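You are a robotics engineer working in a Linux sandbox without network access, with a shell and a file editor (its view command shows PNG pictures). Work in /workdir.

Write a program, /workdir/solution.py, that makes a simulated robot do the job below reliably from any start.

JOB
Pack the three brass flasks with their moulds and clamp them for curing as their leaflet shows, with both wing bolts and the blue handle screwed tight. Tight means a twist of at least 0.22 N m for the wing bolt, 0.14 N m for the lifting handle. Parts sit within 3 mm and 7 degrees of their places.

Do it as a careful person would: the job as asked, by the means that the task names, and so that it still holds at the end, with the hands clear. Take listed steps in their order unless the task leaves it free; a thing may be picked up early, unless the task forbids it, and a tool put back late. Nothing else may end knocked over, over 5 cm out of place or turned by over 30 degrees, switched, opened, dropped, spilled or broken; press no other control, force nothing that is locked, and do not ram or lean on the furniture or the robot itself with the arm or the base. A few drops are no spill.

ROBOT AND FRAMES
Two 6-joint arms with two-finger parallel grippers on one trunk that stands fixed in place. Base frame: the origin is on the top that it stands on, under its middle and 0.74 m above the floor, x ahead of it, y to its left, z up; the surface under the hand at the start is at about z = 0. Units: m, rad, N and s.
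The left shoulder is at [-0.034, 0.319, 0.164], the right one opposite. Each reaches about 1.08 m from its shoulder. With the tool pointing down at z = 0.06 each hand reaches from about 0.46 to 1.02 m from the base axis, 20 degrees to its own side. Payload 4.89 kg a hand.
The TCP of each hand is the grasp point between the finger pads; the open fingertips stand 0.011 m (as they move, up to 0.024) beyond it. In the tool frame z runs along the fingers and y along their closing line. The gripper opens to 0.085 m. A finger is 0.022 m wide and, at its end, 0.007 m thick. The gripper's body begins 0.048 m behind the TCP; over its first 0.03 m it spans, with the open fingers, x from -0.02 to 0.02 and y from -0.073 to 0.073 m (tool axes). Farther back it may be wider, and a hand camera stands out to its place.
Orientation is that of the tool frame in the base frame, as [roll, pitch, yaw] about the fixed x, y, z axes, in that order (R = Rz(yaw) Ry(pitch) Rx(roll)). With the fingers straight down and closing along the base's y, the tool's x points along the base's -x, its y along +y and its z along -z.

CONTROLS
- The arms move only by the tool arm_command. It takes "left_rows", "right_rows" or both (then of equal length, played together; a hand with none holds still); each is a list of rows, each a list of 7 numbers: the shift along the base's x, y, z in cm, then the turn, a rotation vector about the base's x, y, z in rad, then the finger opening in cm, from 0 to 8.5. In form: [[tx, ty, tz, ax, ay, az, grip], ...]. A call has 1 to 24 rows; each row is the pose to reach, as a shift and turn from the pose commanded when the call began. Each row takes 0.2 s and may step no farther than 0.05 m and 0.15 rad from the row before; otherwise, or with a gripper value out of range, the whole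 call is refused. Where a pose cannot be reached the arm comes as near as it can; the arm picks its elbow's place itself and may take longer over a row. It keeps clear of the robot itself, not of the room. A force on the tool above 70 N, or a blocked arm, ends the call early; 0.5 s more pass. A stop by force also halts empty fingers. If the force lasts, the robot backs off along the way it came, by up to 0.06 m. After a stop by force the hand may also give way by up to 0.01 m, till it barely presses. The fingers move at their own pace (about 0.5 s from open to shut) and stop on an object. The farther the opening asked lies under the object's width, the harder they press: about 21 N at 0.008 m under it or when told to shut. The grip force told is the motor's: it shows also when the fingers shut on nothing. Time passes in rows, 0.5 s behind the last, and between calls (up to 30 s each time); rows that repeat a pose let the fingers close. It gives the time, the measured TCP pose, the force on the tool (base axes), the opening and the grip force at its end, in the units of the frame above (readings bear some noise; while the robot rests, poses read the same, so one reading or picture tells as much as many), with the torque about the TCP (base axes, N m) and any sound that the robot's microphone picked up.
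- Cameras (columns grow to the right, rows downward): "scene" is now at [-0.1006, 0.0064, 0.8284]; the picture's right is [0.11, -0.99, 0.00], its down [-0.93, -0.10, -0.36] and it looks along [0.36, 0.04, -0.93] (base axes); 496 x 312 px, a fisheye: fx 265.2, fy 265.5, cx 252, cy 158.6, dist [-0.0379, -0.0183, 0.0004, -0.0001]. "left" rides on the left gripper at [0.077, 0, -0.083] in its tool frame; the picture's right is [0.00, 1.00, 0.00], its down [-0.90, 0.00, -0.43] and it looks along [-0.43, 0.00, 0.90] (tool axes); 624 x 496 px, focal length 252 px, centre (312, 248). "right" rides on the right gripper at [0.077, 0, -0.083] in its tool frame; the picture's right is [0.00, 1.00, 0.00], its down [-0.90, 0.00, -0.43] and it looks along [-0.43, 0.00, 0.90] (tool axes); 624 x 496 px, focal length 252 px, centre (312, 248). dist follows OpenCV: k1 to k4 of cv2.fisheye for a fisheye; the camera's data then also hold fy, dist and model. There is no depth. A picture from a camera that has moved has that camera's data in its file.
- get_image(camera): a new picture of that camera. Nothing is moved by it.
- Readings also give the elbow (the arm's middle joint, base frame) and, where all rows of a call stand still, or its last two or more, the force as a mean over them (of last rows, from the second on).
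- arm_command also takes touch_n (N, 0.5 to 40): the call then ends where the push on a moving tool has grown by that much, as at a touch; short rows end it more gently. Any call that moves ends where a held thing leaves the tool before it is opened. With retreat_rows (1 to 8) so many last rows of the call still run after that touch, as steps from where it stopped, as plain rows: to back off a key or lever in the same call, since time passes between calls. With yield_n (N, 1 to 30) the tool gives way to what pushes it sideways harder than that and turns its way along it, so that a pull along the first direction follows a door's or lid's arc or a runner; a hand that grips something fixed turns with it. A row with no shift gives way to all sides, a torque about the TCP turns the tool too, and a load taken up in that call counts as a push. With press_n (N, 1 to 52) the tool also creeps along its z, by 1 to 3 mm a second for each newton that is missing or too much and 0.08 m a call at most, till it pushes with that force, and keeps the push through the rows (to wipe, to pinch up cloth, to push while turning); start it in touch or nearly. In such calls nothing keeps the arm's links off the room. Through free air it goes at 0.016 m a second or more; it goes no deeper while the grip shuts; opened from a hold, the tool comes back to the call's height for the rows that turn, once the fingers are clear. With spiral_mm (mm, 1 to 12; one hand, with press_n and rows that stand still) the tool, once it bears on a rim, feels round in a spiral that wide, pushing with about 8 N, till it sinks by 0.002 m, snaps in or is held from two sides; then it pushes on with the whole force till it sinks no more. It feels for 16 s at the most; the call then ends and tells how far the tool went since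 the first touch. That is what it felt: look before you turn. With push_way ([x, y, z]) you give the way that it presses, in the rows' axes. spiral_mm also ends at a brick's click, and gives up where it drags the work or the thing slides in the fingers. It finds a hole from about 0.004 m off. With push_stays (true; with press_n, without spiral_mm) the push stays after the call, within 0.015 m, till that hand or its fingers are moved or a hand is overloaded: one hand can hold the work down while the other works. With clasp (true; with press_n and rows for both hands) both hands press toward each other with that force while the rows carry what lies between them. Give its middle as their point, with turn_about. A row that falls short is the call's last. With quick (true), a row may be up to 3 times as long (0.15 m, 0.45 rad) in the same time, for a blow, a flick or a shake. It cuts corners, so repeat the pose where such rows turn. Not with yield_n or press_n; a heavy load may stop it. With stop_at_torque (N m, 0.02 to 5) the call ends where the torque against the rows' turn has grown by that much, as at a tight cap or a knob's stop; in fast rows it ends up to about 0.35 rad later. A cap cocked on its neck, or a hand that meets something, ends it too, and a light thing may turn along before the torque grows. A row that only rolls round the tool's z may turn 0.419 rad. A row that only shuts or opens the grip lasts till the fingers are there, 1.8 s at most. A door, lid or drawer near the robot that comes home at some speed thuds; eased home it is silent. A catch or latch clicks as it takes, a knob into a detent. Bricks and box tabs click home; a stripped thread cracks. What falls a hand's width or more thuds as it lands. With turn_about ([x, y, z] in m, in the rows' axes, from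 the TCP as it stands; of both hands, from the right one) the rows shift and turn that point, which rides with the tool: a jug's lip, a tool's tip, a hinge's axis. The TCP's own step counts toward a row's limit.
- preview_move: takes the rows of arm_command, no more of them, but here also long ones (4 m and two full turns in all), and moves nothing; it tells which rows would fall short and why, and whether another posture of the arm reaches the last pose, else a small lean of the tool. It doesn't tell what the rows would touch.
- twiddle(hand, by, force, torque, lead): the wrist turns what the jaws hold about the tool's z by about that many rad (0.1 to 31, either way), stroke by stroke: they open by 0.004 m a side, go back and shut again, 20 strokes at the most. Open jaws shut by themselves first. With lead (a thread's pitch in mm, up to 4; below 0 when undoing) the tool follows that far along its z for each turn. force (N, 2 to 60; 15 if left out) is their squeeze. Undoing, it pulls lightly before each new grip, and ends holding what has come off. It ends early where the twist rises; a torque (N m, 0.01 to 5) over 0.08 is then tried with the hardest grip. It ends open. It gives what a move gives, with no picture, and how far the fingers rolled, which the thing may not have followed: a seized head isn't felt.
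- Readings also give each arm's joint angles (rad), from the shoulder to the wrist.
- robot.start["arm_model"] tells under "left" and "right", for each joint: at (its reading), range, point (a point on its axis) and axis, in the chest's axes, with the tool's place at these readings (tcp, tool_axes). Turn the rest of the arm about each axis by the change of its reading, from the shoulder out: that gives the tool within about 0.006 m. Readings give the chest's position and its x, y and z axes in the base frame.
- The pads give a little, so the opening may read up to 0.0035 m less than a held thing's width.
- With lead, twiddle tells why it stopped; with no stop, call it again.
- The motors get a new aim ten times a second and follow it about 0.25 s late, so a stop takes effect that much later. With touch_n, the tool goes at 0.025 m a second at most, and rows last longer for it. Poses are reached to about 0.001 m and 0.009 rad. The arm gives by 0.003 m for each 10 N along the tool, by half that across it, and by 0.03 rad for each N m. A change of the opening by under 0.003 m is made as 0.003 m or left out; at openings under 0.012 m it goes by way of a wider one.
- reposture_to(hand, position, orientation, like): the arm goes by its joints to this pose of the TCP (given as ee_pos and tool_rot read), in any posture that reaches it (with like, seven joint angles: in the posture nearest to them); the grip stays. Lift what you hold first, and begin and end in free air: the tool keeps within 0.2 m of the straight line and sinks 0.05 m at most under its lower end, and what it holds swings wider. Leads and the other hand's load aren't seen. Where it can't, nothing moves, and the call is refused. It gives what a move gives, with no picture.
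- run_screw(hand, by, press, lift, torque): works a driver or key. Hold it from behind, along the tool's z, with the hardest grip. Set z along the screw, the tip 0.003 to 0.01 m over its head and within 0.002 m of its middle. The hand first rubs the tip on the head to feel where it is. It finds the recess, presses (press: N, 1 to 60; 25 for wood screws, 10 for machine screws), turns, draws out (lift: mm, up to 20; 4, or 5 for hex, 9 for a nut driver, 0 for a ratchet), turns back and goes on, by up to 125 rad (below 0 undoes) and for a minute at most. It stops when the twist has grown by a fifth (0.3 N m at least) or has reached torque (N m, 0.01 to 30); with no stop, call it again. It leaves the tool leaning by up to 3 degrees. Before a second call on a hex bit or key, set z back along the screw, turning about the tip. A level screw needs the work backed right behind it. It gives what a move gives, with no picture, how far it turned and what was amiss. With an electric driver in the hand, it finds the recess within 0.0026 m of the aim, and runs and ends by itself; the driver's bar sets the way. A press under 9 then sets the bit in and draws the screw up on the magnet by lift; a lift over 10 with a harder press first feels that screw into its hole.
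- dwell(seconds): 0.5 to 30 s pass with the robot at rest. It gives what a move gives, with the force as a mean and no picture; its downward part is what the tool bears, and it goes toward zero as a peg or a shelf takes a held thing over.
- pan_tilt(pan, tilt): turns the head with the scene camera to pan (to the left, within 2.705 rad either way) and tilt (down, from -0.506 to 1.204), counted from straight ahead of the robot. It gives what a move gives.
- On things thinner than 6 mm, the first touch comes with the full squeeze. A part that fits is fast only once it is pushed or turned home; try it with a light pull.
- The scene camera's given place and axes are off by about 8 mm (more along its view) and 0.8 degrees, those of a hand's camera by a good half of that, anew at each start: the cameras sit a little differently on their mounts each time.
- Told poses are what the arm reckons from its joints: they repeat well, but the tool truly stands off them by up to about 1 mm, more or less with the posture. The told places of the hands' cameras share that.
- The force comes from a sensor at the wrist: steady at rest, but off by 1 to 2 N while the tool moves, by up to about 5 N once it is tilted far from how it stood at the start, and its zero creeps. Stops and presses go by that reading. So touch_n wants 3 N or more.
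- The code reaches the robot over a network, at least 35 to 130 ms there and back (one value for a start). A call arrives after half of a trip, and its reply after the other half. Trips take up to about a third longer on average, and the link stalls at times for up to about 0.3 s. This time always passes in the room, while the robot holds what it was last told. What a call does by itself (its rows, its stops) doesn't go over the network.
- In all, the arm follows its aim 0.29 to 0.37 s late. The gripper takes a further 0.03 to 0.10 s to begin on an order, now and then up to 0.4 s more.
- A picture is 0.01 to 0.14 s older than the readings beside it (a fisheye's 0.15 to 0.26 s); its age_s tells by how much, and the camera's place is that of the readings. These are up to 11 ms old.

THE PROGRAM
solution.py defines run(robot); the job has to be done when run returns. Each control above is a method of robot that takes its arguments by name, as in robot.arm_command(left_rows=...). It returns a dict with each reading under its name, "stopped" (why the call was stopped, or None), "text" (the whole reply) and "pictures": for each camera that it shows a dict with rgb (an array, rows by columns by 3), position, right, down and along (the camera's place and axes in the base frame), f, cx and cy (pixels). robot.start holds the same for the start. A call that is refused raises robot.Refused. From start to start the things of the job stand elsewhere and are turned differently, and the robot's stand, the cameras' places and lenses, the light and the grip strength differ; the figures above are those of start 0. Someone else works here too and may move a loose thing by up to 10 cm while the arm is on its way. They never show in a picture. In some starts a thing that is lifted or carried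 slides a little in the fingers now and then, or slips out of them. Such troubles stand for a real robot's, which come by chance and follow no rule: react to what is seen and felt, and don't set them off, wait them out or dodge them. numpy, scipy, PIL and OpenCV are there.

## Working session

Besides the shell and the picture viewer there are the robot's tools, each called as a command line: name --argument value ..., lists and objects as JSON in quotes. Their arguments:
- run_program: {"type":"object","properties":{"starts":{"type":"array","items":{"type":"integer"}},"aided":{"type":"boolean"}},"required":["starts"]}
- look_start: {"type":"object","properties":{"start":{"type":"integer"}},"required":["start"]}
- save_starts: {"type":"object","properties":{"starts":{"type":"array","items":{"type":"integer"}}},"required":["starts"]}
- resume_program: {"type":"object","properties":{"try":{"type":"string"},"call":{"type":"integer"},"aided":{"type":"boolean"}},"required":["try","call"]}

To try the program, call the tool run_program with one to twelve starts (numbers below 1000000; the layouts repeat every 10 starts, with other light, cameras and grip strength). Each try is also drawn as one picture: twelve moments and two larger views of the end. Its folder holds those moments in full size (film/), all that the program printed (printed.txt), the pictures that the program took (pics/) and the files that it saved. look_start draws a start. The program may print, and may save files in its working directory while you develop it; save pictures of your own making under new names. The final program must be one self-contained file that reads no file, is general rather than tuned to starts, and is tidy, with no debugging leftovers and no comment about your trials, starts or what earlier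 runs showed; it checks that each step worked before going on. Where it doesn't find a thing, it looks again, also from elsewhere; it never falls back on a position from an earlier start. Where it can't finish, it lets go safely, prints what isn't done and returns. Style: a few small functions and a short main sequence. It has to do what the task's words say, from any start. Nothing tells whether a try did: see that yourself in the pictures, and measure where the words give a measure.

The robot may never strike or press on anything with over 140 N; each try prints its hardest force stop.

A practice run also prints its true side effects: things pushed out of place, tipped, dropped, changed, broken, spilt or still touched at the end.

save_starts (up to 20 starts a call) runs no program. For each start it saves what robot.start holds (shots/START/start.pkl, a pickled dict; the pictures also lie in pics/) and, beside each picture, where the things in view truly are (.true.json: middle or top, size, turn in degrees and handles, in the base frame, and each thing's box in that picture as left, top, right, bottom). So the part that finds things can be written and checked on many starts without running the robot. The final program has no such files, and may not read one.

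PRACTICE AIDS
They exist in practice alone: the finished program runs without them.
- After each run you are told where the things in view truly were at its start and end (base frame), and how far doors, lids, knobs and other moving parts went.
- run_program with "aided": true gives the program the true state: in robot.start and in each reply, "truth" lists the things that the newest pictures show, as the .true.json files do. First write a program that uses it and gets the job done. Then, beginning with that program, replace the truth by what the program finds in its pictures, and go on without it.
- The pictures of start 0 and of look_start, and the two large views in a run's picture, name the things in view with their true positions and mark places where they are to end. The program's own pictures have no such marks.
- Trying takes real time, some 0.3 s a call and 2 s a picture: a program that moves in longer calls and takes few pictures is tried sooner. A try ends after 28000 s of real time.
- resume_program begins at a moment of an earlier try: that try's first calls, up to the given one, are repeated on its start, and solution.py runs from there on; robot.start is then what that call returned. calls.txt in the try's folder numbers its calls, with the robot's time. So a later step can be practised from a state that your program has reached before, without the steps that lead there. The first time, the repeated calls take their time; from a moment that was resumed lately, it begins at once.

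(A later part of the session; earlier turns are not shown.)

```bash
cd /workdir/dev; cat p4_motion.py
```

```text
# ---------------------------------------------------------------- moving

WIDE, PLAY, SQUEEZE = 0.085, 0.009, 0.008
RISE, PITCH, GIVE, READING_ERROR = 0.055, 0.00125, 0.00033, 0.0016


def holding(load, width):
    """Spheres round the hand and its load."""
    return np.vstack([hand_spheres(width), np.insert(load.points[::6], 3, 0.003, axis=1)])


class Arm:
    """An arm with its hand and camera.

    `aim`: the pose last commanded; `gripping`: the width gripped; `load`: what is carried, in the tool frame;
    `source`: the thing as it lay before, and the sideways approach by which it was taken;
    `camera`: the camera's told place on the tool, which is the usual one unless it clearly differs.
    """

    def __init__(self, robot, side):
        self.robot, self.side, self.reading = robot, side, robot.start
        self.mount, self.bias, self.out_of_reach = np.zeros(7), np.zeros(3), []
        self.aim, self.opening, self.gripping, self.pushing = self.pose, WIDE, 0.0, 0
        self.load = self.source = None
        away = (inv(self.pose) @ told_pose(robot.start["pictures"][side]) - CAMERA)[:3, 3]
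        self.camera = shift(*away * (np.abs(away) > READING_ERROR)) @ CAMERA

    def read(self, name):
        return np.array(self.reading[f"{self.side}_{name}"])

    @property
    def pose(self):
        pose = shift(*self.read("ee_pos") + self.bias + self.mount[6] * UP)
        pose[:3, :3] = Rotation.from_euler("xyz", self.read("tool_rot")).as_matrix()
        return pose

    @property
    def joints(self):
        return np.delete(self.read("joint angles"), 2)

    @property
    def hand(self):
        return holding(self.load, self.gripping) if self.load else hand_spheres(self.gripping or self.opening)

    def send(self, steps, **options):
        opening = max(self.gripping - SQUEEZE, 0) if self.gripping else self.opening
        rows = [[*(step * [100, 100, 100, 1, 1, 1]).tolist(), 100 * opening] for step in steps]
        self.reading = self.robot.arm_command(**{f"{self.side}_rows": rows}, **options)
        if self.gripping and abs(self.read("grip_width") - self.gripping) > 0.003:
            self.aim, self.load = self.pose, None
            raise Failed(f"the {self.side} hand does not hold its part")
        return self.reading["stopped"]

    def play(self, steps, **stop):
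        """Plays six-vectors counted from the aim, and tells whether the stop asked for ended them."""
        way, stopped = steps[-1], self.send(steps, **stop)
        goal = self.aim = moved(self.aim, way)
        if stopped and way.any():
            self.aim = moved(goal, way * (offset(goal, self.pose) @ way) / (way @ way))
        miss = offset(self.aim, self.pose) * [1, 1, not self.pushing, 1, 1, 1]
        if norm(miss[:3]) > 0.005 or norm(miss[3:]) > 0.05 or stopped and not stop:
            is_held_back = not stopped and norm(self.read("force")) > 10
            self.aim = goal if is_held_back else self.pose
            self.out_of_reach.append(goal)
            raise Failed(stopped or f"the {self.side} arm fell short")
        self.aim = moved(self.aim, 0.2 * miss)
        return bool(stopped)

    def close(self, width):
        self.gripping = width
        self.play([np.zeros(6)])

    def open(self):
        self.gripping, self.load = 0.0, None
        self.play([np.zeros(6)])
        self.push(0)

    def push(self, newtons):
        """Bears down on what is gripped, by commanding the hand as far below its aim as the arm gives under that force."""
        more, self.pushing = newtons - self.pushing, newtons
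        if more:
            self.send([np.array([0, 0, -GIVE * more, 0, 0, 0])])

    def press(self, **search):
        self.send([np.zeros(6)] * 2, press_n=6, push_way=[0, 0, -1], **search)
        self.aim = self.pose

    def follow(self, poses):
        for first in range(0, len(poses), 24):
            self.play([offset(self.aim, pose) for pose in poses[first:first + 24]])

    def line(self, pose, **stop):
        way = offset(self.aim, pose)
        count = int(max(norm(way[:3]) / 0.04, norm(way[3:]) / 0.13)) + 1
        return self.play([way * (k + 1) / count for k in range(count)], **stop)

    def roll(self, angle, rise=0.0):
        """Turns clockwise about the vertical."""
        way = np.array([0, 0, rise, 0, 0, -angle])
        self.play([way * share for share in np.linspace(0, 1, int(abs(angle) / 0.41) + 2)[1:]])

    def sweep(self, start, end):
        """Moves along a straight line in joint space."""
        ends = np.linspace(start, end, 25)
        steps = np.array([offset(*pair) for pair in itertools.pairwise(forward(self.side, q)[0] for q in ends)])
        count = int(24 * max(norm(steps[:, :3], axis=1).max() / 0.04, norm(steps[:, 3:], axis=1).max() / 0.125)) + 1
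        self.follow([forward(self.side, q)[0] for q in [*np.linspace(start, end, count + 1)[1:], end]])

    def look(self):
        """A new view. The camera's place is told more truly than the tool's, so it corrects the latter."""
        picture = self.robot.get_image(camera=self.side)["pictures"][self.side]
        view = View(picture, self.mount, float(self.read("grip_width")), self.camera)
        self.bias += (view.tool - self.pose)[:3, 3]
        return view


# ---------------------------------------------------------------- keeping clear

READY = np.array([0.0, 0.0, 0.5, 0.5, np.pi / 2, 0.0])
REST = {"left": READY, "right": np.array([1.2, 0.0, 0.4, 0.4, np.pi / 2, 1.2])}
MAST = np.vstack([beads((0, 0, 0, 52), (0, 0, 60, 52), 3), beads((55, 0, 105, 32), (-60, 0, 105, 40), 5),
                  beads((15, 0, 120, 38), (-240, 0, 730, 38), 18), beads((-100, 0, 840, 85), (-200, 0, 840, 85), 2)])
PEDESTAL = beads((60, -420, 0, 96), (60, -420, 170, 86), 5)
# The controller keeps the fingers' knuckles well away from the foot of either arm.
KNUCKLES, FEET = beads((0, -54, -45, 15), (0, 54, -45, 15), 2), beads((60, -420, 25, 114), (60, 420, 25, 114), 2)
OVERHANG = 0.106
WALL = [(0, 0), (500, 0), (500, 2000), (0, 2000)]
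LEVERS = np.array([0.8, 0.8, 0.6, 0.35, 0.3, 0.1])


def ridge(frame, profile, low=-2000, high=2000):
    """A solid with a profile of (x, z) in mm, drawn out along the frame's y."""
    return planes_of(prism(np.array(profile, float), low, high, axes=(0, 2, 1))) @ inv(frame)


def floor(height):
    return ridge(shift(z=height), [(-2000, 0), (2000, 0), (2000, -500), (-2000, -500)])


class Bench:
    """The things on the table, those that are packed, those whose place is unsure, and the solids of the room."""

    def __init__(self, robot):
        self.left, self.right = self.arms = [Arm(robot, side) for side in ("left", "right")]
        self.things, self.packed, self.unsure, self.first_views = [], [], set(), []
        self.next_seat, self.left_edge = np.eye(4), -np.inf
        self.strokes, self.torques = collections.Counter(), collections.Counter()
        self.room = [floor(0.06), ridge(np.eye(4), [(300, 0), (900, 0), (900, 200), (300, 200)]),
                     ridge(shift(y=-0.53) @ turn("z", -np.pi / 2), WALL)]

    def other(self, arm):
        return self.right if arm is self.left else self.left

    def without(self, thing):
        bench = copy.copy(self)
        bench.things = [other for other in self.things if other is not thing]
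        return bench

    def gap(self, points):
        """How far some points keep from all things, seen from above."""
        return cdist(points[::3, :2], np.vstack([thing.points[::3, :2] for thing in self.things])).min()

    def loose(self, kind):
        return [thing for thing in self.things if thing.kind is kind and thing not in self.packed]


class Space:
    """All that one arm has to keep clear of, with the other arm where it is or at the given joints."""

    def __init__(self, bench, arm, other_joints=None, extra=()):
        other = bench.other(arm)
        tool, links = forward(other.side, other.joints if other_joints is None else other_joints)
        self.side, self.out_of_reach, self.pedestal = arm.side, arm.out_of_reach, carried(MIRROR[arm.side], PEDESTAL)
        self.spheres = np.vstack([MAST, carried(MIRROR[other.side], PEDESTAL), grown(links, 0.015),
                                  grown(carried(tool, other.hand), 0.008)])
        self.solids = np.vstack([[*bench.room, *extra], *(thing.solids for thing in bench.things)])

    def pinch(self, joints, hand, margin=0.0):
        """By how much the arm lacks ample room, in mm; infinite where it comes too close to something."""
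        if joints is None:
            return np.inf
        tool, links = forward(self.side, joints)
        hand = carried(tool, hand)
        own = np.vstack([hand, links])
        heights = np.maximum(self.solids[..., :3] @ own[:, :3].T + self.solids[..., 3:], 0)
        gaps = np.minimum(np.hypot(heights[:, :20].max(1), heights[:, 20:].max(1)).min(0), apart(own, self.spheres))
        gaps[:len(hand)] = np.minimum(gaps[:len(hand)], apart(hand, np.vstack([self.pedestal, grown(links[:20], 0.022)])))
        gaps, radii = np.r_[gaps, apart(carried(tool, KNUCKLES), FEET)] - margin, np.r_[own[:, 3], KNUCKLES[:, 3]]
        return np.inf if (gaps < 1.1 * radii).any() else max((1.7 * radii - gaps).max(), 0) / MM

    def pinch_at(self, poses, hand):
        """The worst pinch over tool poses that follow each other without the wrist having to unwind."""
        joints = [inverse(self.side, pose) for pose in poses]
        if any(q is None for q in joints) or np.abs(np.diff(joints, axis=0)).max(initial=0) > 1.5:
            return np.inf
        if any((np.abs(pose - bad) < [0.15, 0.15, 0.15, 0.025]).all() for bad in self.out_of_reach for pose in poses):
            return np.inf
        worst = 0.0
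        for q in joints:
            worst = max(worst, self.pinch(q, hand)) if worst < np.inf else worst
        return worst

    def is_free(self, start, end, hand, margin=0.0):
        count = int(span(start, end) / 0.02) + 2
        return all(self.pinch(q, hand, margin) < np.inf for q in np.linspace(start, end, count)[1:])

    def has_exit(self, pose, hand):
        joints = inverse(self.side, pose)
        return any(self.pinch(q, hand, 0.014) < np.inf for q in exits(self, joints, hand))


def apart(spheres, others):
    """How far the middle of each sphere lies from the nearest of the others."""
    return (cdist(spheres[:, :3], others[:, :3]) - others[:, 3]).min(1)


def span(*joints):
    return (np.abs(np.diff(joints, axis=0)) @ LEVERS).sum()


def exits(space, joints, hand, margin=0.0):
    """The joints themselves and those that can be reached from them by rising or drawing back."""
    tool, upright = forward(space.side, joints)[0], np.r_[joints[0], READY[1:5], joints[5]]
    ways = [inverse(space.side, shift(z=height) @ tool) for height in (0.04, 0.08, 0.13, 0.2)]
    ways += [inverse(space.side, shift(z=0.035) @ tool @ shift(y=aside)) for aside in (-0.035, 0.035)]
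    ways += [joints + share * (upright - joints) for share in (0.15, 0.3, 0.6, 1.0)]
    return (tuple(q) for q in [joints, *ways] if q is not None and (q is joints or space.is_free(joints, q, hand, margin)))


def route(bench, arm, goal, end_margin):
    """The shortest of some ways over the things to the goal's joints, with a wide margin if there is one."""
    start, hand = arm.joints, arm.hand
    near, far = Space(bench, arm), Space(bench, arm, extra=[floor(0.028)])
    if near.pinch(goal, hand, end_margin) < np.inf:
        ends = [list(exits(near, joints, hand, -0.003)) for joints in (start, goal)]
        for margin in (0.014, 0.004):
            is_free = functools.cache(lambda a, b: far.is_free(np.array(a), np.array(b), hand, margin))
            firsts, lasts = ([q for q in end if is_free(q, q)] for end in ends)
            ways = [(a, *hub, b) for a in firsts for b in lasts for hub in ([], [tuple(READY)])]
            for way in sorted(ways, key=lambda way: span(start, *way, goal)):
                if all(is_free(*leg) for leg in itertools.pairwise(way)):
                    return [start, *way, goal]
        arm.out_of_reach.append(forward(arm.side, goal)[0])
    raise NoWay(f"the {arm.side} arm finds no free way")


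def swing(bench, arm, goal, margin=0.0):
    for leg in itertools.pairwise(route(bench, arm, goal, margin)):
        if span(*leg):
            arm.sweep(*leg)


def travel(bench, arm, pose, margin=-0.002):
    swing(bench, arm, inverse(arm.side, pose), margin)


def rest(bench, arm):
    if span(arm.joints, REST[arm.side]) > 0.03 and not arm.load:
        swing(bench, arm, REST[arm.side])
        arm.opening = WIDE
```

```bash
cd /workdir/dev; cat p5_survey.py
```

```text
# ---------------------------------------------------------------- surveying

KIT = [BASE, PLATE, HANDLE, *MOULDS, *FLASK * 3, SPRING, SPRING]
BOARD_WIDTH = 0.42
OVERVIEW = [shift(0.3, y, z) @ pointing_down(yaw * DEG, tilt * DEG) for y, z, yaw, tilt in (
    (0.12, 0.3, 90, 0), (-0.08, 0.3, 90, 0), (-0.27, 0.3, 90, 0), (-0.41, 0.28, 90, 20), (-0.26, 0.28, 170, 0), (0, 0.28, 180, 0))]
ANGLES = [(180, 0), (180, 25), (90, 25), (90, -20), (20, 15), (270, 20), (270, -20), (135, 0), (225, 0)]
ASLANT = [(180, 20), (120, 25), (60, 20), (240, 20), (0, 10), (180, 0), (90, 0), (270, 0)]


def vantages(place, distance=0.25, angles=ANGLES):
    """Tool poses from which the camera sees a place from many sides."""
    sight = apply(CAMERA, np.array([0, -0.14, 1]) * distance)
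    return [shift(*place) @ pointing_down(yaw * DEG, tilt * DEG) @ shift(*-sight) for yaw, tilt in angles]


def views_from(bench, arm, poses, count=6):
    """Views from the first of the poses that the arm can get to."""
    rest(bench, bench.other(arm))
    views = []
    for pose in poses:
        with contextlib.suppress(NoWay):
            if len(views) < count:
                travel(bench, arm, pose, -0.002 if arm.load else 0.012)
                views.append(arm.look())
    if not views:
        raise NoWay(f"the {arm.side} camera cannot be brought to look")
    return views


def views_of_stack(bench, count):
    """Views of the stack from aslant."""
    middle = np.r_[bench.packed[0].place[:2], max(part.place[2] for part in bench.packed) * 0.7]
    return views_from(bench, bench.left, vantages(middle, 0.28, ASLANT), count)


def wider_views(bench, views):
    """The views, and then time and again with more from further places."""
    yield views
    for arm, y in ((bench.left, -0.25), (bench.left, 0.05), (bench.right, -0.4), (bench.left, -0.1)):
        with contextlib.suppress(NoWay):
            views = views + views_from(bench, arm, vantages([0.3, y, 0], 0.36), 4)
        yield views


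def fence(bench):
    """A solid over the unknown things that lie to the left of every part seen so far."""
    bench.left_edge = max(bench.left_edge, *(thing.points[:, 1].max() for thing in bench.things))
    frame = shift(y=bench.left_edge + 0.012) @ turn("z", np.pi / 2)
    return ridge(frame, [(0, 0), (900, 0), (900, 140), (40, 140)], high=-200)


def room_round(bench, views):
    """The table, the wall on the right, the leaflet's board ahead, and the fence on the left."""
    brightness, middle = mosaic(views, 0.0)[0][..., 0].copy(), bench.packed[0].place[:2]
    x, y = (np.vstack([part.points for part in bench.things if part.kind in KIT])[:, :2] - middle).T
    wall = boundary(brightness, middle + [0.09, 0], [-np.pi / 2], -y.min())
    board = boundary(brightness, middle + [0, 0.08], np.arange(-6, 6.1, 0.75) * DEG, x.max() - 0.015)
    end = right_end(brightness, board, BOARD_WIDTH) - 0.02
    return [floor(0.0), ridge(wall, WALL),
            ridge(board, [(0, 0), (500, 0), (500, 270), (143, 270)], low=end / MM), fence(bench)]


def calibrate(bench, arm, views=()):
    """Finds how the camera sits on the hand, from views of the flat parts from several sides."""
    views = [*views, *views_from(bench, arm, vantages(bench.packed[0].place), 5)]
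    flat = [thing for thing in bench.things if thing.kind in (BASE, PLATE, *FLASK)]
    fit(views, flat, UPRIGHT * 0.001, bench.things, (12, 9, 7, 6, 5, 4), arm.mount)
    fit(views, flat, UPRIGHT, bench.things, (7, 6, 5, 4, 3, 2, 2, 2), arm.mount)
    if np.median([support(views, thing, bench.things) for thing in flat]) < 0.45:
        raise Failed(f"the {arm.side} camera could not be calibrated")


def missing(things):
    wanted = [*KIT, BOLT, BOLT]
    for thing in things:
            wanted.remove(thing.kind)
    return wanted


def recognise(views):
    """The things that the views show, on the table and in the rack."""
    things = identify(views, KIT)
    for handle in [thing for thing in things if thing.kind is HANDLE]:
        rack, _ = rack_round(views, handle)
        things.append(rack)
        for x in RACK_HOLES:
            bolt, score = best_fit(views, BOLT, [rack.pose @ shift(x * MM) @ IN_RACK[BOLT]], LEANING, things)
            things += [bolt] * int(score > 0.35)
    return things


def find_kit(bench, views):
    for more_views in wider_views(bench, views):
        things = recognise(more_views)
        if not missing(things):
            return things
    raise Failed(f"the {missing(things)[0].name} is not to be found")


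def unfold(bench):
    """Brings the arms out of the postures that they start in."""
    travel(bench, bench.left, OVERVIEW[0])
    bench.right.sweep(bench.right.joints, READY)


def survey(bench):
    """Finds the kit and the room round it, and calibrates both hand cameras."""
    arm = bench.left
    views = bench.first_views = views_from(bench, arm, OVERVIEW)
    anchors = [thing for kind in (BASE, PLATE, UPPER, *MOULDS[1:])
               for thing, _ in proposals(views, kind, np.eye(4), KIT.count(kind))]
    fit(views, anchors, UPRIGHT, anchors, (9, 9, 7, 6, 5, 4, 3, 3), arm.mount)
    bench.things = find_kit(bench, views)
    bench.packed = bench.loose(BASE)
    bench.room = room_round(bench, views)
    calibrate(bench, arm, views)
    calibrate(bench, bench.right)


def find_stack(bench, views):
    """Finds the base with all that is packed on it, where it stood or elsewhere."""
    moves = [base.pose @ inv(bench.packed[0].pose) for base, _ in proposals(views, BASE, np.eye(4), 3)]
    stack, _ = best_fit(views, as_one(bench.packed), [np.eye(4), *moves], UPRIGHT, [])
    for part in bench.packed:
        part.pose = stack.pose @ part.pose


def is_still_there(bench, views, thing):
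    seen, score = best_fit(views, thing.kind, [thing.pose], standing(thing.kind), bench.without(thing).things)
    return score > 0.33 and norm(seen.middle - thing.middle) < 0.005


def look_closely(bench, guess):
    """Near views from several sides of something that may be there; the right arm helps out where the left gets few."""
    scene, views = copy.copy(bench), []
    scene.things = [*bench.things, guess]
    poses = [pose for distance in (0.22, 0.28) for pose in vantages(guess.middle, distance, ASLANT)]
    for arm in bench.arms:
        with contextlib.suppress(NoWay):
            views += views_from(scene, arm, poses, 4 - len(views)) if len(views) < 3 else []
    return views


def confirmed(bench, guess, heights):
    """A part as near views show it to lie where it is guessed; or None. What has fallen cannot have been there before."""
    near = look_closely(bench, guess)
    if len(near) > 1:
        seen, score = examine(near, guess, bench.things)
        seen = settled(near, seen, heights, bench.things)
        if score > 0.47 and (not seen.has_fallen or score > support(bench.first_views, seen) + 0.13):
            return seen


def find_again(bench, thing, views):
    """Finds a part that fell or was moved: at the likeliest place, else where it was or should go, else farther afield."""
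    others, poses, tried = bench.without(thing), [thing.pose, bench.next_seat], []
    heights = [pose[2, 3] for pose in poses[int(thing.has_fallen):]]
    for more_views in wider_views(bench, views):
        likely = [guess for guess in guesses(more_views, thing.kind, poses, others.things, bench.first_views)
                  if all((solid @ np.r_[guess.middle, 1]).max() > 0 for solid in bench.room[1:-1])]
        for guess in [*likely[:1], *(Thing(thing.kind, pose) for pose in poses), *likely[1:4]]:
            if all(norm(guess.middle - place) > 0.015 for place in tried):
                tried.append(guess.middle)
                if seen := confirmed(others, guess, heights):
                    return seen
    raise Failed(f"the {thing.kind.name} is not to be found")
```

```bash
cd /workdir/dev; cat p6_job.py
```

```text
# ---------------------------------------------------------------- choosing a grip

# How far over its seat a bolt that is held by its shaft is let go.
LET_SLIDE = 0.045
SPINS = [turn("z", k * 30 * DEG) for k in range(12)]
# `spin` turns the part's frame so that it looks the same; `pose` is the tool's in that frame.
Grip = collections.namedtuple("Grip", "cost spin pose width opening aside")
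Plan = collections.namedtuple("Plan", "cost arm grip goal")


def symmetries(kind):
    return SPINS[::1 if kind.is_round else 6]


def grip_at(width, tip, tilt=0.0):
    """The tool's pose with the fingers' lowest corner at the height `tip` and, if tilted, near the origin."""
    half = 0.011
    tips = shift(-np.clip(2.5 * half * np.sin(tilt), -0.0075, 0.0075), 0, tip + half * abs(np.sin(tilt)))
    return tips @ pointing_down(0, tilt) @ shift(z=-fingertip(width))


def grip_on(kind, tilt=0.0):
    """The tool's pose in the frame of a part that stands upright."""
    return grip_at(kind.width, kind.tip, tilt)


@functools.cache
def grips(kind):
    """Ways to take a part that stands upright, plainest first."""
    shifts = [(x, z) for x in ((0, 12, -12) if kind in (*FLASK, PLATE) else [0])
              for z in {LOWER: (0, 6), UPPER: (0, 6), BOLT: [-6]}.get(kind, [0])]
    asides = [0] if kind in IN_RACK else (0, 35, -35)
    tilts = range(0 if kind is BOLT else -48, 49, 8)
    ways = [Grip(abs(tilt) / 12 + abs(x) / 4 + abs(z) / 2 + (9 - play) / 1.5 + abs(aside) / 10, spin,
                 shift(x * MM, 0, z * MM) @ grip_on(kind, tilt * DEG), kind.width, kind.width + play * MM, aside * MM)
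            for tilt, (x, z), play, aside, spin in itertools.product(tilts, shifts, (9, 5), asides, symmetries(kind))]
    return sorted(ways, key=lambda grip: grip.cost)


def holds(thing):
    """Ways to take a part that has fallen, across its body, plainest first; a bolt is best held where it balances."""
    kind, is_rod, ways = thing.kind, thing.kind.is_round or thing.kind is BOLT, []
    level = turn("z", np.arctan2(thing.pose[2, 1], thing.pose[2, 0]) * is_rod)
    middle, axis = shift(*kind.middle) @ shift(z=0.033 * (kind is BOLT)), np.eye(3)[2 * is_rod]
    for side, along in itertools.product(SPINS[::3], {BOLT: (0, 12, -20, -40, -60)}.get(kind, (0, 8, -8))):
        width, spin = np.ptp(kind.body @ side[:3, 1]), level @ side if is_rod else np.eye(4)
        up = (thing.pose @ level @ side)[2]
        frame = inv(spin) @ middle @ shift(*along * MM * axis) @ level @ side @ turn("y", np.arctan2(up[0], up[2]))
        if width < 0.07 and abs(up[1]) < 0.5:
            ways += [Grip(abs(tilt) / 24 + 12 * abs(up[1]) + abs(along) / 6 + (8 - depth) / 2 + (13 - play) / 2, spin,
                          frame @ grip_at(width, -depth * MM, tilt * DEG), width, width + play * MM, 0.0)
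                     for tilt, depth, play in itertools.product(range(-60, 61, 6), (8, 6, 4, 2), (13, 9, 5))]
    return sorted(ways, key=lambda grip: grip.cost)


def is_downward(tool):
    return tool[2, 2] < -0.45 and abs(tool[2, 1]) < 0.5


def approach(pose, aside=0.0, height=RISE):
    """The tool's poses on its way up from a grip: straight at first, then also along the fingers' closing line."""
    shares = np.linspace(0, 1, 4 + int(height / 0.06))
    return [pose] + [shift(z=0.02 + share * (height - 0.02)) @ pose @ shift(y=share * aside) for share in shares]


def headroom(bench, goal):
    """How far over its goal a part is carried: clear of the stack, on which only the screws may stand higher."""
    top = max(part.points[:, 2].max() for part in bench.packed if part.kind not in IN_RACK)
    return max(RISE, top + 0.022 - goal[2, 3]) if norm((goal[:3, 3] - bench.packed[0].place)[:2]) < 0.07 else RISE


def best_plan(bench, thing, goals, extra=()):
    """The way to take a thing to one of some goals that leaves the most room; or None. Flat parts keep their way round."""
    kind, best = thing.kind, Plan(np.inf, None, None, None)
    lift, heights = headroom(bench, thing.pose), [headroom(bench, goal) for goal in goals]
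    may_turn = kind.is_round or kind is BOLT or thing.has_fallen
    for arm, handicap in ((bench.left, 0.0), (bench.right, 12.0)):
        space, after = (Space(scene, arm, REST[bench.other(arm).side], extra) for scene in (bench, bench.without(thing)))
        for grip in holds(thing) if thing.has_fallen else grips(kind):
            if grip.cost + handicap >= best.cost:
                break
            pose, hand = thing.pose @ grip.spin, hand_spheres(grip.opening)
            ends = [(goal, height) for goal, height in zip(goals, heights)
                    if is_downward(goal @ grip.pose) and (may_turn or pose[:3, 0] @ goal[:3, 0] > 0)]
            path = approach(pose @ grip.pose, grip.aside, lift)
            cost = grip.cost + handicap + 0.3 * norm(offset(arm.aim, path[0])[3:]) + space.pinch_at(path, hand) if ends else np.inf
            loaded = holding(Thing(kind, inv(grip.pose)), grip.width)
            if cost < best.cost and space.has_exit(path[-1], hand) and after.has_exit(path[-1], loaded):
                for goal, height in ends:
                    end = approach(goal @ grip.pose, height=height)
                    total = cost + 0.3 * norm(offset(path[0], end[0])[3:])
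                    total += after.pinch_at(end, hand_spheres(max(grip.width, kind.width) + PLAY)) if total < best.cost else 0
                    if total < best.cost and after.pinch_at(end[-1:], loaded) < np.inf:
                        best = Plan(total, arm, grip, goal)
    return best if best.arm else None


def plan_to(bench, thing, seat, extra=()):
    """A plan to bring a part to its seat. Once fallen, a flat part has none, and a bolt is let go well over its seat."""
    if thing.has_fallen and not thing.kind.is_round:
        return best_plan(bench, thing, [shift(z=LET_SLIDE) @ seat @ spin for spin in SPINS]) if thing.kind is BOLT else None
    return best_plan(bench, thing, [seat @ spin for spin in symmetries(thing.kind)], extra)


def hardship(bench, thing):
    """The cost of taking a thing once the flasks stand at their full height."""
    base = bench.packed[0]
    plan = plan_to(bench, thing, base.pose @ shift(z=0.15), [planes_of(prism(OCTAGON, 0, 143)) @ inv(base.pose)])
    return plan.cost if plan else np.inf


def free_spots(bench, points, room, near):
    """Poses on the table, nearest first, at which some points keep that much room from all things."""
    base = bench.packed[0]
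    spots = [shift(*base.place[:2] + [x, y]) @ turn("z", heading(base.pose))
             for x in np.arange(-0.16, 0.17, 0.02) for y in np.arange(-0.24, 0.21, 0.02)]
    return sorted((spot for spot in spots if bench.gap(apply(spot, points)) > room),
                  key=lambda spot: norm(spot[:2, 3] - near[:2]))


def plan_aside(bench, thing):
    """A plan to lay a fallen part on a free spot: upright, else so that it topples upright, else to be turned later."""
    kind = thing.kind
    radius = norm(kind.points - kind.middle, axis=1).max()
    spots = free_spots(bench.without(thing), np.zeros((1, 3)), radius + 0.025, bench.packed[0].place + [0.1, 0.06, 0])[:60:4]
    for tilt in {SPRING: (0, 90), HANDLE: (90, 180), BOLT: [90]}.get(kind, (0, 30, 55, 70, 90, 180)):
        attitudes = [resting(kind, turn("y", tilt * DEG) @ side) for side in SPINS[:12 if tilt else 1:3]]
        if plan := best_plan(bench, thing, [spot @ spin @ attitude for spot in spots for spin in SPINS[::6] for attitude in attitudes]):
            return plan


def best_slide(bench, thing, goal):
    """An arm and a path that slide a part, with the shut fingers in its hollow, to where it can be gripped; or None."""
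    clear, costs = bench.without(thing), {}
    for length, (x, y) in itertools.product((0.04, 0.06, 0.08), circle(1, count=12)):
        way = np.array([x, y, 0]) * length
        if min(clear.gap(thing.points + share * way) for share in (0.3, 0.6, 1, 1.2)) > 0.008:
            if plan := plan_to(clear, Thing(thing.kind, shift(*way) @ thing.pose), goal):
                costs[tuple(way + 0.012 * unit(way))] = plan.cost + 100 * length
    spaces = {arm: Space(clear, arm, REST[bench.other(arm).side]) for arm in bench.arms}
    for way, arm, tilt, spin in itertools.product(sorted(costs, key=costs.get), spaces, (0, 15, -15, 30, -30), SPINS):
        start = shift(z=0.005) @ thing.pose @ spin @ grip_on(thing.kind, tilt * DEG)
        path = [*approach(start)[::-1], *approach(shift(*way) @ start)]
        if spaces[arm].pinch_at(path, hand_spheres(0)) < 5 and spaces[arm].has_exit(path[0], hand_spheres(0)):
            return arm, path


# ---------------------------------------------------------------- taking and placing

# The least slide in the fingers that the camera tells for sure.
LEAST_SLIP = 0.0019
# How far over its seat a part that goes into a hole is taken to stand on the rim, and how far it may stay over it.
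ON_RIM, SEATED = {HANDLE: 0.001, SPRING: 0.003, BOLT: 0.003}, {SPRING: 0.003, BOLT: 0.003}


def refit(views, parts, scene, least):
    """Corrects the poses of parts that move as one from near views, which have to bear them out."""
    kind, pose, others = as_one(parts), parts[0].pose, [thing for thing in scene if thing not in parts]
    turns = [moved(pose, np.r_[0, 0, 0, yaw * DEG * UP]) @ inv(pose) for yaw in ([0] if kind.is_round else (0, 3.5, -3.5))]
    whole, score = best_fit(views, kind, turns, standing(parts[0].kind), others)
    if score < (0.75 if kind.by_outline and not parts[0].has_fallen else least):
        raise Failed(f"the {kind.name} is not where it should be")
    for part in parts:
        part.pose = whole.pose @ part.pose


def topping(bench):
    """The plate and what lies on it; till that is packed, all that is packed."""
    first = max(k for k, part in enumerate(bench.packed) if part.kind in (BASE, PLATE))
    return [part for part in bench.packed[first:] if part.kind is not BOLT]


def refit_stack(views, bench, *covers):
    refit(views, topping(bench), [*bench.packed, *covers], 0.3)


def straddle(arm, kind, pose):
    """Comes down to a pose with the open fingers on both sides of a part."""
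    for stage in (shift(z=0.02) @ pose, pose):
        if arm.line(stage, touch_n=8) and arm.pose[2, 3] - pose[2, 3] > 0.002:
            arm.out_of_reach.append(pose)
            raise Failed(f"the fingers met something beside the {kind.name}")


def ungrasp(arm, aside=0.0):
    arm.open()
    arm.follow(approach(arm.aim, aside)[1:])


def clear_of_feet(thing):
    """The shift that draws a part out from under the overhang at the foot of either arm."""
    ways = (thing.points[:, None, :2] - FEET[:, :2]).reshape(-1, 2)
    way = ways[norm(ways, axis=1).argmin()]
    return shift(*unit(way) * max(OVERHANG - norm(way), 0))


def take(bench, thing, plan):
    """Looks at a thing from just above, grips it and lifts it."""
    arm, grip = plan.arm, plan.grip
    rest(bench, bench.other(arm))
    arm.opening = grip.opening
    travel(bench, arm, approach(thing.pose @ grip.spin @ grip.pose, grip.aside)[-1])
    bench.unsure.add(thing)
    refit([arm.look()], [thing], bench.things, 0.4 if thing.has_fallen else 0.5)
    thing.pose = thing.pose @ grip.spin
    straddle(arm, thing.kind, thing.pose @ grip.pose)
    arm.close(grip.width)
    bench.things.remove(thing)
    away = clear_of_feet(thing)
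    thing.pose, arm.load, arm.source = away @ thing.pose, Thing(thing.kind, inv(grip.pose)), (thing, grip.aside)
    arm.follow(approach(away @ arm.aim, grip.aside, headroom(bench, thing.pose)))


def bear_down(arm, pose):
    """Lowers the load till it bears, feeling for the hole if it has one; gives by how much it stays over the pose."""
    bears = arm.line(shift(z=-0.006) @ pose, touch_n=8)
    for search in ({}, {"spiral_mm": 4}):
        if arm.pose[2, 3] - pose[2, 3] > ON_RIM.get(arm.load.kind, np.inf):
            arm.press(**search)
    return arm.pose[2, 3] - pose[2, 3] if bears else np.inf


def release(bench, arm, goal, aside=0.0):
    """Lets go of the load at its goal; gives the thing."""
    thing = arm.source[0]
    thing.pose, thing.has_fallen = goal, goal[2, 2] < 0.98
    bench.things.append(thing)
    ungrasp(arm, aside)
    return thing


def lay_down(bench, arm, goal, aside=0.0):
    path = approach(goal @ inv(arm.load.pose), aside)
    travel(bench, arm, path[-1])
    if aside:
        arm.follow(path[:0:-1])
    bear_down(arm, path[0])
    release(bench, arm, goal, aside)


def draw_out(bench, arm, path):
    """Sets the shut fingers into a part, as deep as they go, and slides it along."""
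    rest(bench, bench.other(arm))
    arm.opening = 0.0
    travel(bench, arm, path[0])
    arm.line(path[4], touch_n=5)
    arm.line(shift(*(path[5] - path[4])[:3, 3]) @ arm.aim, touch_n=15)
    arm.follow(approach(arm.aim))


def take_one(bench, kind, seat):
    """Lifts a part of a kind, first one that has fallen, lies on the stack or would be hemmed in by it; gives the plan."""
    things = bench.loose(kind)
    if len(things) > 1 and kind in FLASK:
        things.sort(key=lambda thing: -hardship(bench, thing))
    for thing in sorted(things, key=lambda thing: (not thing.has_fallen, norm((thing.place - seat[:3, 3])[:2]) > 0.03)):
        if plan := plan_to(bench, thing, seat):
            take(bench, thing, plan)
            return plan
        if thing.has_fallen and (plan := plan_aside(bench, thing)):
            take(bench, thing, plan)
            lay_down(bench, plan.arm, plan.goal)
            raise Failed(f"the fallen {kind.name} had to be laid down anew")
    for thing in things:
        if kind in FLASK and (slide := best_slide(bench, thing, seat)):
            bench.unsure.add(thing)
            draw_out(bench, *slide)
            raise Failed(f"the {kind.name} had to be slid out of a cramped place")
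    bench.unsure.update(things)
    raise NoWay(f"there is no room to take the {kind.name}")


def slipped(tool, load, shifts, drops, swings):
    """Poses that a load may have got into by sliding along the pads (mm), down them (mm) and swinging (degrees)."""
    pinch = tool @ shift(z=fingertip(load.kind.width) - 0.008)
    return [shift(z=-z * MM) @ pinch @ shift(x * MM) @ turn("y", swing * DEG) @ inv(pinch) @ tool @ load.pose
            for x, z, swing in itertools.product(shifts, drops, swings)]


def slid_down(view, kind, pose):
    """The pose to which a load has clearly slid down between the fingers; else the pose given."""
    slid, _ = best_fit([view], kind, [shift(z=-z * MM) @ pose for z in (0, 3, 6, 9)], SLID, [])
    drop = pose[2, 3] - slid.place[2]
    return shift(z=-drop) @ pose if drop > LEAST_SLIP else pose


def sight_spring(view, load):
    spring, score = best_fit([view], SPRING, [slid_down(view, SPRING, view.tool @ load.pose)], AS_GRIPPED, [])
    if score < 0.3:
        raise Failed("the spring has shifted in the fingers")
    load.pose = inv(view.tool) @ spring.pose


def sight_load(view, load):
    """Measures how a load lies in the fingers: as it was gripped, unless it has clearly slipped."""
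< truncated lines 298-325 >
...ench, bench.other(arm), side_vantages(arm), 1)
    rest(bench, bench.other(arm))
    refit_stack([own], bench, Thing(BOLT, bolt))
    plate, _ = best_fit([aside], as_one(topping(bench)), [np.eye(4)], UPRIGHT, [])
    aside.told = inv(plate.pose) @ aside.told
    shaft, score = best_fit([aside], BOLT_SHAFT, slipped(own.tool, arm.load, [0], [0], range(-21, 22, 3)), SWUNG, [])
    if score < 0.45:
        raise Failed("the wing bolt has shifted in the fingers")
    fit([own, aside], [shaft], SWUNG, reaches=(3, 3, 2, 2))
    arm.load.pose = inv(own.tool) @ slid_down(own, BOLT_HEAD, shaft.pose)


def hover(bench, arm, goal):
    """Brings the load over its goal and gives a view. The plate would hide the stack, so it is held to one side."""
    over, asides = shift(z=headroom(bench, goal)) @ goal, (0.05, -0.05) if arm.load.kind is PLATE else (0,)
    return views_from(bench, arm, [over @ shift(y=aside) @ inv(arm.load.pose) for aside in asides], 1)[0]


def sight(bench, arm, goal):
    """Brings the load over its goal, and measures both it and the stack."""
    view, load = hover(bench, arm, goal), arm.load
    if load.kind is BOLT:
        with contextlib.suppress(NoWay):
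            sight_bolt(bench, arm, view)
    else:
        (sight_spring if load.kind is SPRING else sight_load)(view, load)
    refit_stack([view], bench, Thing(load.kind, view.tool @ load.pose))


def has_taken_hold(arm, weight):
    """Tells by a light pull whether a screw is in its thread."""
    pull = np.array([0, 0, 0.005, 0, 0, 0])
    arm.play([pull] * 3)
    is_fast = arm.read("force")[2] < weight - 1.5
    arm.play([-pull])
    return is_fast


def is_held_by_shaft(arm):
    return arm.load.kind is BOLT and arm.gripping < BOLT.width


def set_down(bench, arm, goal):
    """Lowers the load to its goal, and tells whether it bears there. A bolt draws the plate into line on its way."""
    kind, pose = arm.load.kind, goal @ inv(arm.load.pose)
    entry = shift(*collar_near(bench, goal[:3, 3]) - goal[:2, 3]) @ pose if kind is BOLT else pose
    arm.line(shift(z=headroom(bench, goal) - 0.008) @ entry)
    weight = arm.read("force")[2]
    if is_held_by_shaft(arm):
        return not arm.line(entry, touch_n=6)
    if kind is BOLT:
        if arm.line(shift(z=0.014) @ entry, touch_n=6):
            return False
        arm.line(shift(z=0.01) @ pose)
    height = bear_down(arm, pose)
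    return height < SEATED.get(kind, 0.0018) or kind in IN_RACK and height < 0.012 and has_taken_hold(arm, weight)


def drift(pose, base):
    """The shift and turn that would bring a pose squarely over the base's."""
    return np.r_[(base - pose)[:2, 3], 0, 0, 0, (heading(base) - heading(pose) + np.pi / 2) % np.pi - np.pi / 2]


def seat_for(carrier, z, x, base):
    """A part's pose on its carrier; flask parts use the play between them to keep the stack over the base."""
    pose = carrier.pose @ shift(x * MM, 0, z * MM)
    play = np.array([0.7 * MM] * 3 + [1.0 * DEG] * 3) * (carrier.kind not in (BASE, PLATE))
    return moved(pose, np.clip(0.6 * drift(pose, base.pose), -play, play))


def sits(thing, seat, tolerance=0.003):
    miss = norm(thing.points.mean(0) - Thing(thing.kind, seat).points.mean(0))
    skew = 0.0 if thing.kind.is_round or thing.kind is BOLT else np.sin(heading(thing.pose) - heading(seat))
    return miss < tolerance and max(norm(thing.pose[:2, 2]), abs(skew)) < np.sin(4 * DEG)


def leave(bench, arm, goal):
    """Lets go of the load on the stack; gives it as it is seen to lie."""
    thing, views = release(bench, arm, goal), [arm.look()]
    if thing.kind is not PLATE:
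        refit_stack(views, bench, thing)
    refit(views, [thing], bench.things, 0.4)
    return thing


def let_slide(bench, arm, seat):
    """Lets a bolt that is threaded through the plate sink between the opening fingers; how it lands has to be seen."""
    arm.opening = BOLT.width + PLAY
    release(bench, arm, seat)
    raise Failed("the wing bolt had to be let slide down")


def insert(bench, kind, seat):
    """Takes a part and lowers it into its seat, a little aside if it catches; gives it as it lies there."""
    plan = take_one(bench, kind, seat())
    arm, spin = plan.arm, inv(seat()) @ plan.goal
    for aside in [(0, 0), (0, 0), *circle(0.0012, count=4)]:
        sight(bench, arm, seat() @ spin)
        above = arm.aim
        if set_down(bench, arm, seat() @ spin @ shift(*aside)):
            return let_slide(bench, arm, seat()) if is_held_by_shaft(arm) else leave(bench, arm, seat() @ spin)
        arm.line(shift(z=above[2, 3] - arm.aim[2, 3]) @ arm.aim)
    raise Failed(f"the {kind.name} does not go into its place")


def install(bench, kind, carrier, z, x=0):
    """Sees to it that a part of a kind sits on its carrier, z mm up and x mm along."""
    seat = functools.partial(seat_for, carrier, z, x, bench.packed[0])
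    for part in bench.packed:
        if part.kind is kind and norm(part.place - seat()[:3, 3]) < 0.02:
            return part
    bench.next_seat = seat()
    thing = next((thing for thing in bench.loose(kind) if sits(thing, seat())), None) or insert(bench, kind, seat)
    if not sits(thing, seat(), 0.006 if kind is BOLT else 0.003):
        raise Failed(f"the {kind.name} lies askew")
    bench.packed.append(thing)
    bench.unsure.clear()
    return thing


def make_room(bench, plate):
    """Moves the plate away in good time if the stack would come to stand in the way of taking it."""
    if plate.place[2] < 0.005 and not plate.has_fallen and hardship(bench, plate) > 5:
        for spot in free_spots(bench, PLATE.points, 0.028, plate.place):
            if hardship(bench, Thing(PLATE, spot)) < 4 and (plan := plan_to(bench, plate, spot)):
                arm = plan.arm
                take(bench, plate, plan)
                sight_load(hover(bench, arm, plan.goal), arm.load)
                set_down(bench, arm, plan.goal)
                release(bench, arm, plan.goal)
                refit([arm.look()], [plate], bench.things, 0.5)
                return bench.unsure.clear()


# ---------------------------------------------------------------- screwing

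# The half turns that a screw runs freely, and how fast the twist may rise after them (N m a rad).
FREE_RUN, STIFFNESS = {HANDLE: 7, BOLT: 10}, 0.58
# The push (N) on the handle that keeps the loose stack from turning along, in the free run and after it.
LIGHT_PUSH, FIRM_PUSH = 10, 28
# The torques aimed at (N m): what is asked for, the thread's friction and a margin.
SNUG, TIGHT = 0.14, {HANDLE: 0.22, BOLT: 0.32}
# How far the hand follows the sideways drag of a screw that it turns off centre (m a N).
CENTRING = 0.00012


def half_turn_start(space, thing):
    """The tool's first pose of the half turn over a screw that has the most room; or None."""
    options, hand = [(np.inf, None)], hand_spheres(thing.kind.width + PLAY)
    for spin in SPINS:
        start = shift(*thing.place) @ spin @ grip_on(thing.kind)
        poses = [start @ turn("z", angle) for angle in np.linspace(-0.2, np.pi + 0.2, 9)]
        pinch = space.pinch_at([shift(z=RISE) @ start, *poses], hand)
        if pinch < np.inf:
            options.append((pinch + abs(inverse(space.side, start)[5] + np.pi / 2), start))
    return min(options, key=lambda option: option[0])[1]


def find_screw(view, thing):
    """Corrects the pose of a screw's head, however it is turned, from a view from just above."""
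    head = BOLT_HEAD if thing.kind is BOLT else thing.kind
    upright = shift(*apply(thing.pose, thing.kind.tip * UP)[:2], thing.place[2])
    seen, score = best_fit([view], head, [upright @ turn("z", yaw) for yaw in np.arange(0, np.pi, 15 * DEG)], UPRIGHT, [])
    if score < 0.35:
        raise Failed(f"the {thing.kind.name} is not where it should be")
    thing.pose = seen.pose


def reach_screw(bench, thing):
    """Straddles a screw with the arm that has room to turn it; gives the arm and the turn that is left."""
    for arm in bench.arms:
        start = half_turn_start(Space(bench, arm, REST[bench.other(arm).side]), thing)
        if start is not None:
            rest(bench, bench.other(arm))
            arm.opening = thing.kind.width + PLAY
            travel(bench, arm, shift(z=RISE) @ start)
            find_screw(arm.look(), thing)
            lead = 0.0 if thing.kind.is_round else (heading(start) - heading(thing.pose)) % np.pi
            arm.roll(lead)
            straddle(arm, thing.kind, shift(*thing.place[:2] - start[:2, 3]) @ start @ turn("z", lead))
            return arm, np.pi - lead
    raise NoWay(f"there is no room to turn the {thing.kind.name}")


def stroke(arm, kind, angle, torque, runs_free):
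    """Grips, turns in portions too small to overdo the torque, and lets go; tells whether the torque was reached."""
    idle, lack = arm.read("ft_torque")[2], 0.0
    arm.close(kind.width)
    if kind is HANDLE:
        arm.push(LIGHT_PUSH if runs_free else FIRM_PUSH)
    while angle > 0 and lack >= 0:
        portion = angle if runs_free else min(angle, (lack + 0.03) / STIFFNESS)
        arm.roll(portion, -PITCH * portion / (2 * np.pi))
        angle, lack = angle - portion, torque + idle - arm.read("ft_torque")[2]
    drag = arm.read("force")
    arm.open()
    arm.line(shift(*CENTRING * (drag - arm.read("force"))[:2]) @ arm.aim)
    return lack < 0 and not runs_free


def tighten(bench, thing, torque):
    """Screws a thing down by half turns till it takes the torque."""
    if bench.torques[thing] >= torque:
        return
    arm, angle = reach_screw(bench, thing)
    for _ in range(18):
        bench.strokes[thing] += 1
        tight = stroke(arm, thing.kind, angle, torque, bench.strokes[thing] <= FREE_RUN[thing.kind])
        thing.pose = arm.aim @ inv(grip_on(thing.kind))
        if tight:
            bench.torques[thing] = torque
            return ungrasp(arm)
        arm.roll(-np.pi)
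        angle = np.pi
    raise Failed(f"the {thing.kind.name} does not come tight")


def square_up(bench, plate, handle):
    """Screwing the handle in twists the plate; this brings it back over the base, by the handle."""
    base = bench.packed[0]
    for _ in range(4):
        views = views_of_stack(bench, 3)
        refit(views, [base], bench.things, 0.3)
        refit_stack(views, bench)
        way = drift(plate.pose, base.pose)
        if norm(way[:3]) < 0.0015 and abs(way[5]) < 1.2 * DEG:
            return
        arm, _ = reach_screw(bench, handle)
        arm.close(HANDLE.width)
        arm.play([way / 2, way])
        ungrasp(arm)
        move = moved(plate.pose, way) @ inv(plate.pose)
        for part in topping(bench):
            part.pose = move @ part.pose


# ---------------------------------------------------------------- the job

def put_back(bench, arm):
    """Returns the load to where it was taken from, or else to the nearest free spot."""
    space, (thing, aside) = Space(bench, arm), arm.source
    spots = [(spot @ spin, 0.0) for spot in free_spots(bench, thing.kind.points, 0.028, thing.place) for spin in SPINS[::3]]
    for pose, aside in [(thing.pose, aside), *spots]:
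        path = approach(pose @ inv(arm.load.pose), aside)
        if space.pinch_at(path, hand_spheres(arm.opening)) < np.inf and space.has_exit(path[-1], arm.hand):
            return lay_down(bench, arm, pose, aside)
    raise NoWay(f"there is no room to put the {thing.kind.name} down")


def rise_clear(bench, arm):
    """Rises straight up till the hand, with its load, has a way on."""
    for _ in range(6):
        if not Space(bench, arm).has_exit(arm.aim, arm.hand):
            arm.line(shift(z=0.025) @ arm.aim)


def let_go(bench):
    """Puts back what is held, opens the fingers and frees the hands."""
    for arm in bench.arms:
        if arm.load:
            rise_clear(bench, arm)
            put_back(bench, arm)
        arm.open()
        rise_clear(bench, arm)


def recover(bench):
    """Lets go, and finds anew the stack and each part that is not surely where it was."""
    let_go(bench)
    rest(bench, bench.left)
    views = views_from(bench, bench.left, OVERVIEW)
    find_stack(bench, views)
    views += views_of_stack(bench, 3)
    refit_stack(views[-3:], bench)
    movable = [thing for thing in bench.things if thing.kind is SPRING or thing.kind is not RACK and thing not in bench.packed]
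    bench.unsure |= {thing for thing in movable if not is_still_there(bench, views, thing)}
    bench.packed = [part for part in bench.packed if part not in bench.unsure]
    for thing in bench.unsure.copy():
        bench.things = [*bench.without(thing).things, find_again(bench, thing, views)]
        bench.unsure.remove(thing)
        bench.room[-1] = fence(bench)


def pack_and_clamp(bench):
    """The leaflet's steps, passing over those that are done; heights are in mm over the part below."""
    for plate in bench.loose(PLATE):
        make_room(bench, plate)
    top = base = bench.packed[0]
    for mould in MOULDS:
        lower = install(bench, LOWER, top, 11 if top is base else 9.05)
        install(bench, mould, lower, 7)
        upper = install(bench, UPPER, lower, 19)
        top = install(bench, LID, upper, 15)
    plate = install(bench, PLATE, top, 9.05)
    for x in POSTS:
        install(bench, SPRING, plate, 15, x)
    handle = install(bench, HANDLE, plate, 11.8)
    tighten(bench, handle, TIGHT[HANDLE])
    if missing(bench.packed).count(BOLT) == 2:
        square_up(bench, plate, handle)
    first, second = [install(bench, BOLT, base, 58, x) for x in POSTS]
    for bolt, torque in ((first, SNUG), (second, TIGHT[BOLT]), (first, TIGHT[BOLT])):
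        tighten(bench, bolt, torque)
    for arm in bench.arms:
        rest(bench, arm)


def persist(bench, work, remedy):
    """Does some work; after a mishap it uses the remedy and takes the work up again, as long as it gets on."""
    mishaps = collections.Counter()
    while max(mishaps.values(), default=0) < 8:
        try:
            if mishaps:
                remedy(bench)
            return work(bench)
        except Failed as mishap:
            print(f"Looking again: {mishap}.")
            mishaps[len(bench.packed)] += 1
    raise Failed("too many mishaps in one step")


def undone(bench):
    """What is still to be done, in words."""
    to_place = [kind.name for kind in missing(bench.packed) if kind is not BASE]
    to_tighten = [part.kind.name for part in bench.packed if bench.torques[part] < TIGHT.get(part.kind, 0)]
    return f"Not in place: {', '.join(to_place) or 'nothing'}. In place but not tight: {', '.join(to_tighten) or 'nothing'}."


def run(robot):
    bench = Bench(robot)
    try:
        persist(bench, unfold, let_go)
        persist(bench, survey, let_go)
        persist(bench, pack_and_clamp, recover)
        print("Done.")
    except Exception as reason:
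            let_go(bench)
        print(f"Stopped: {reason}. {undone(bench)}")
```

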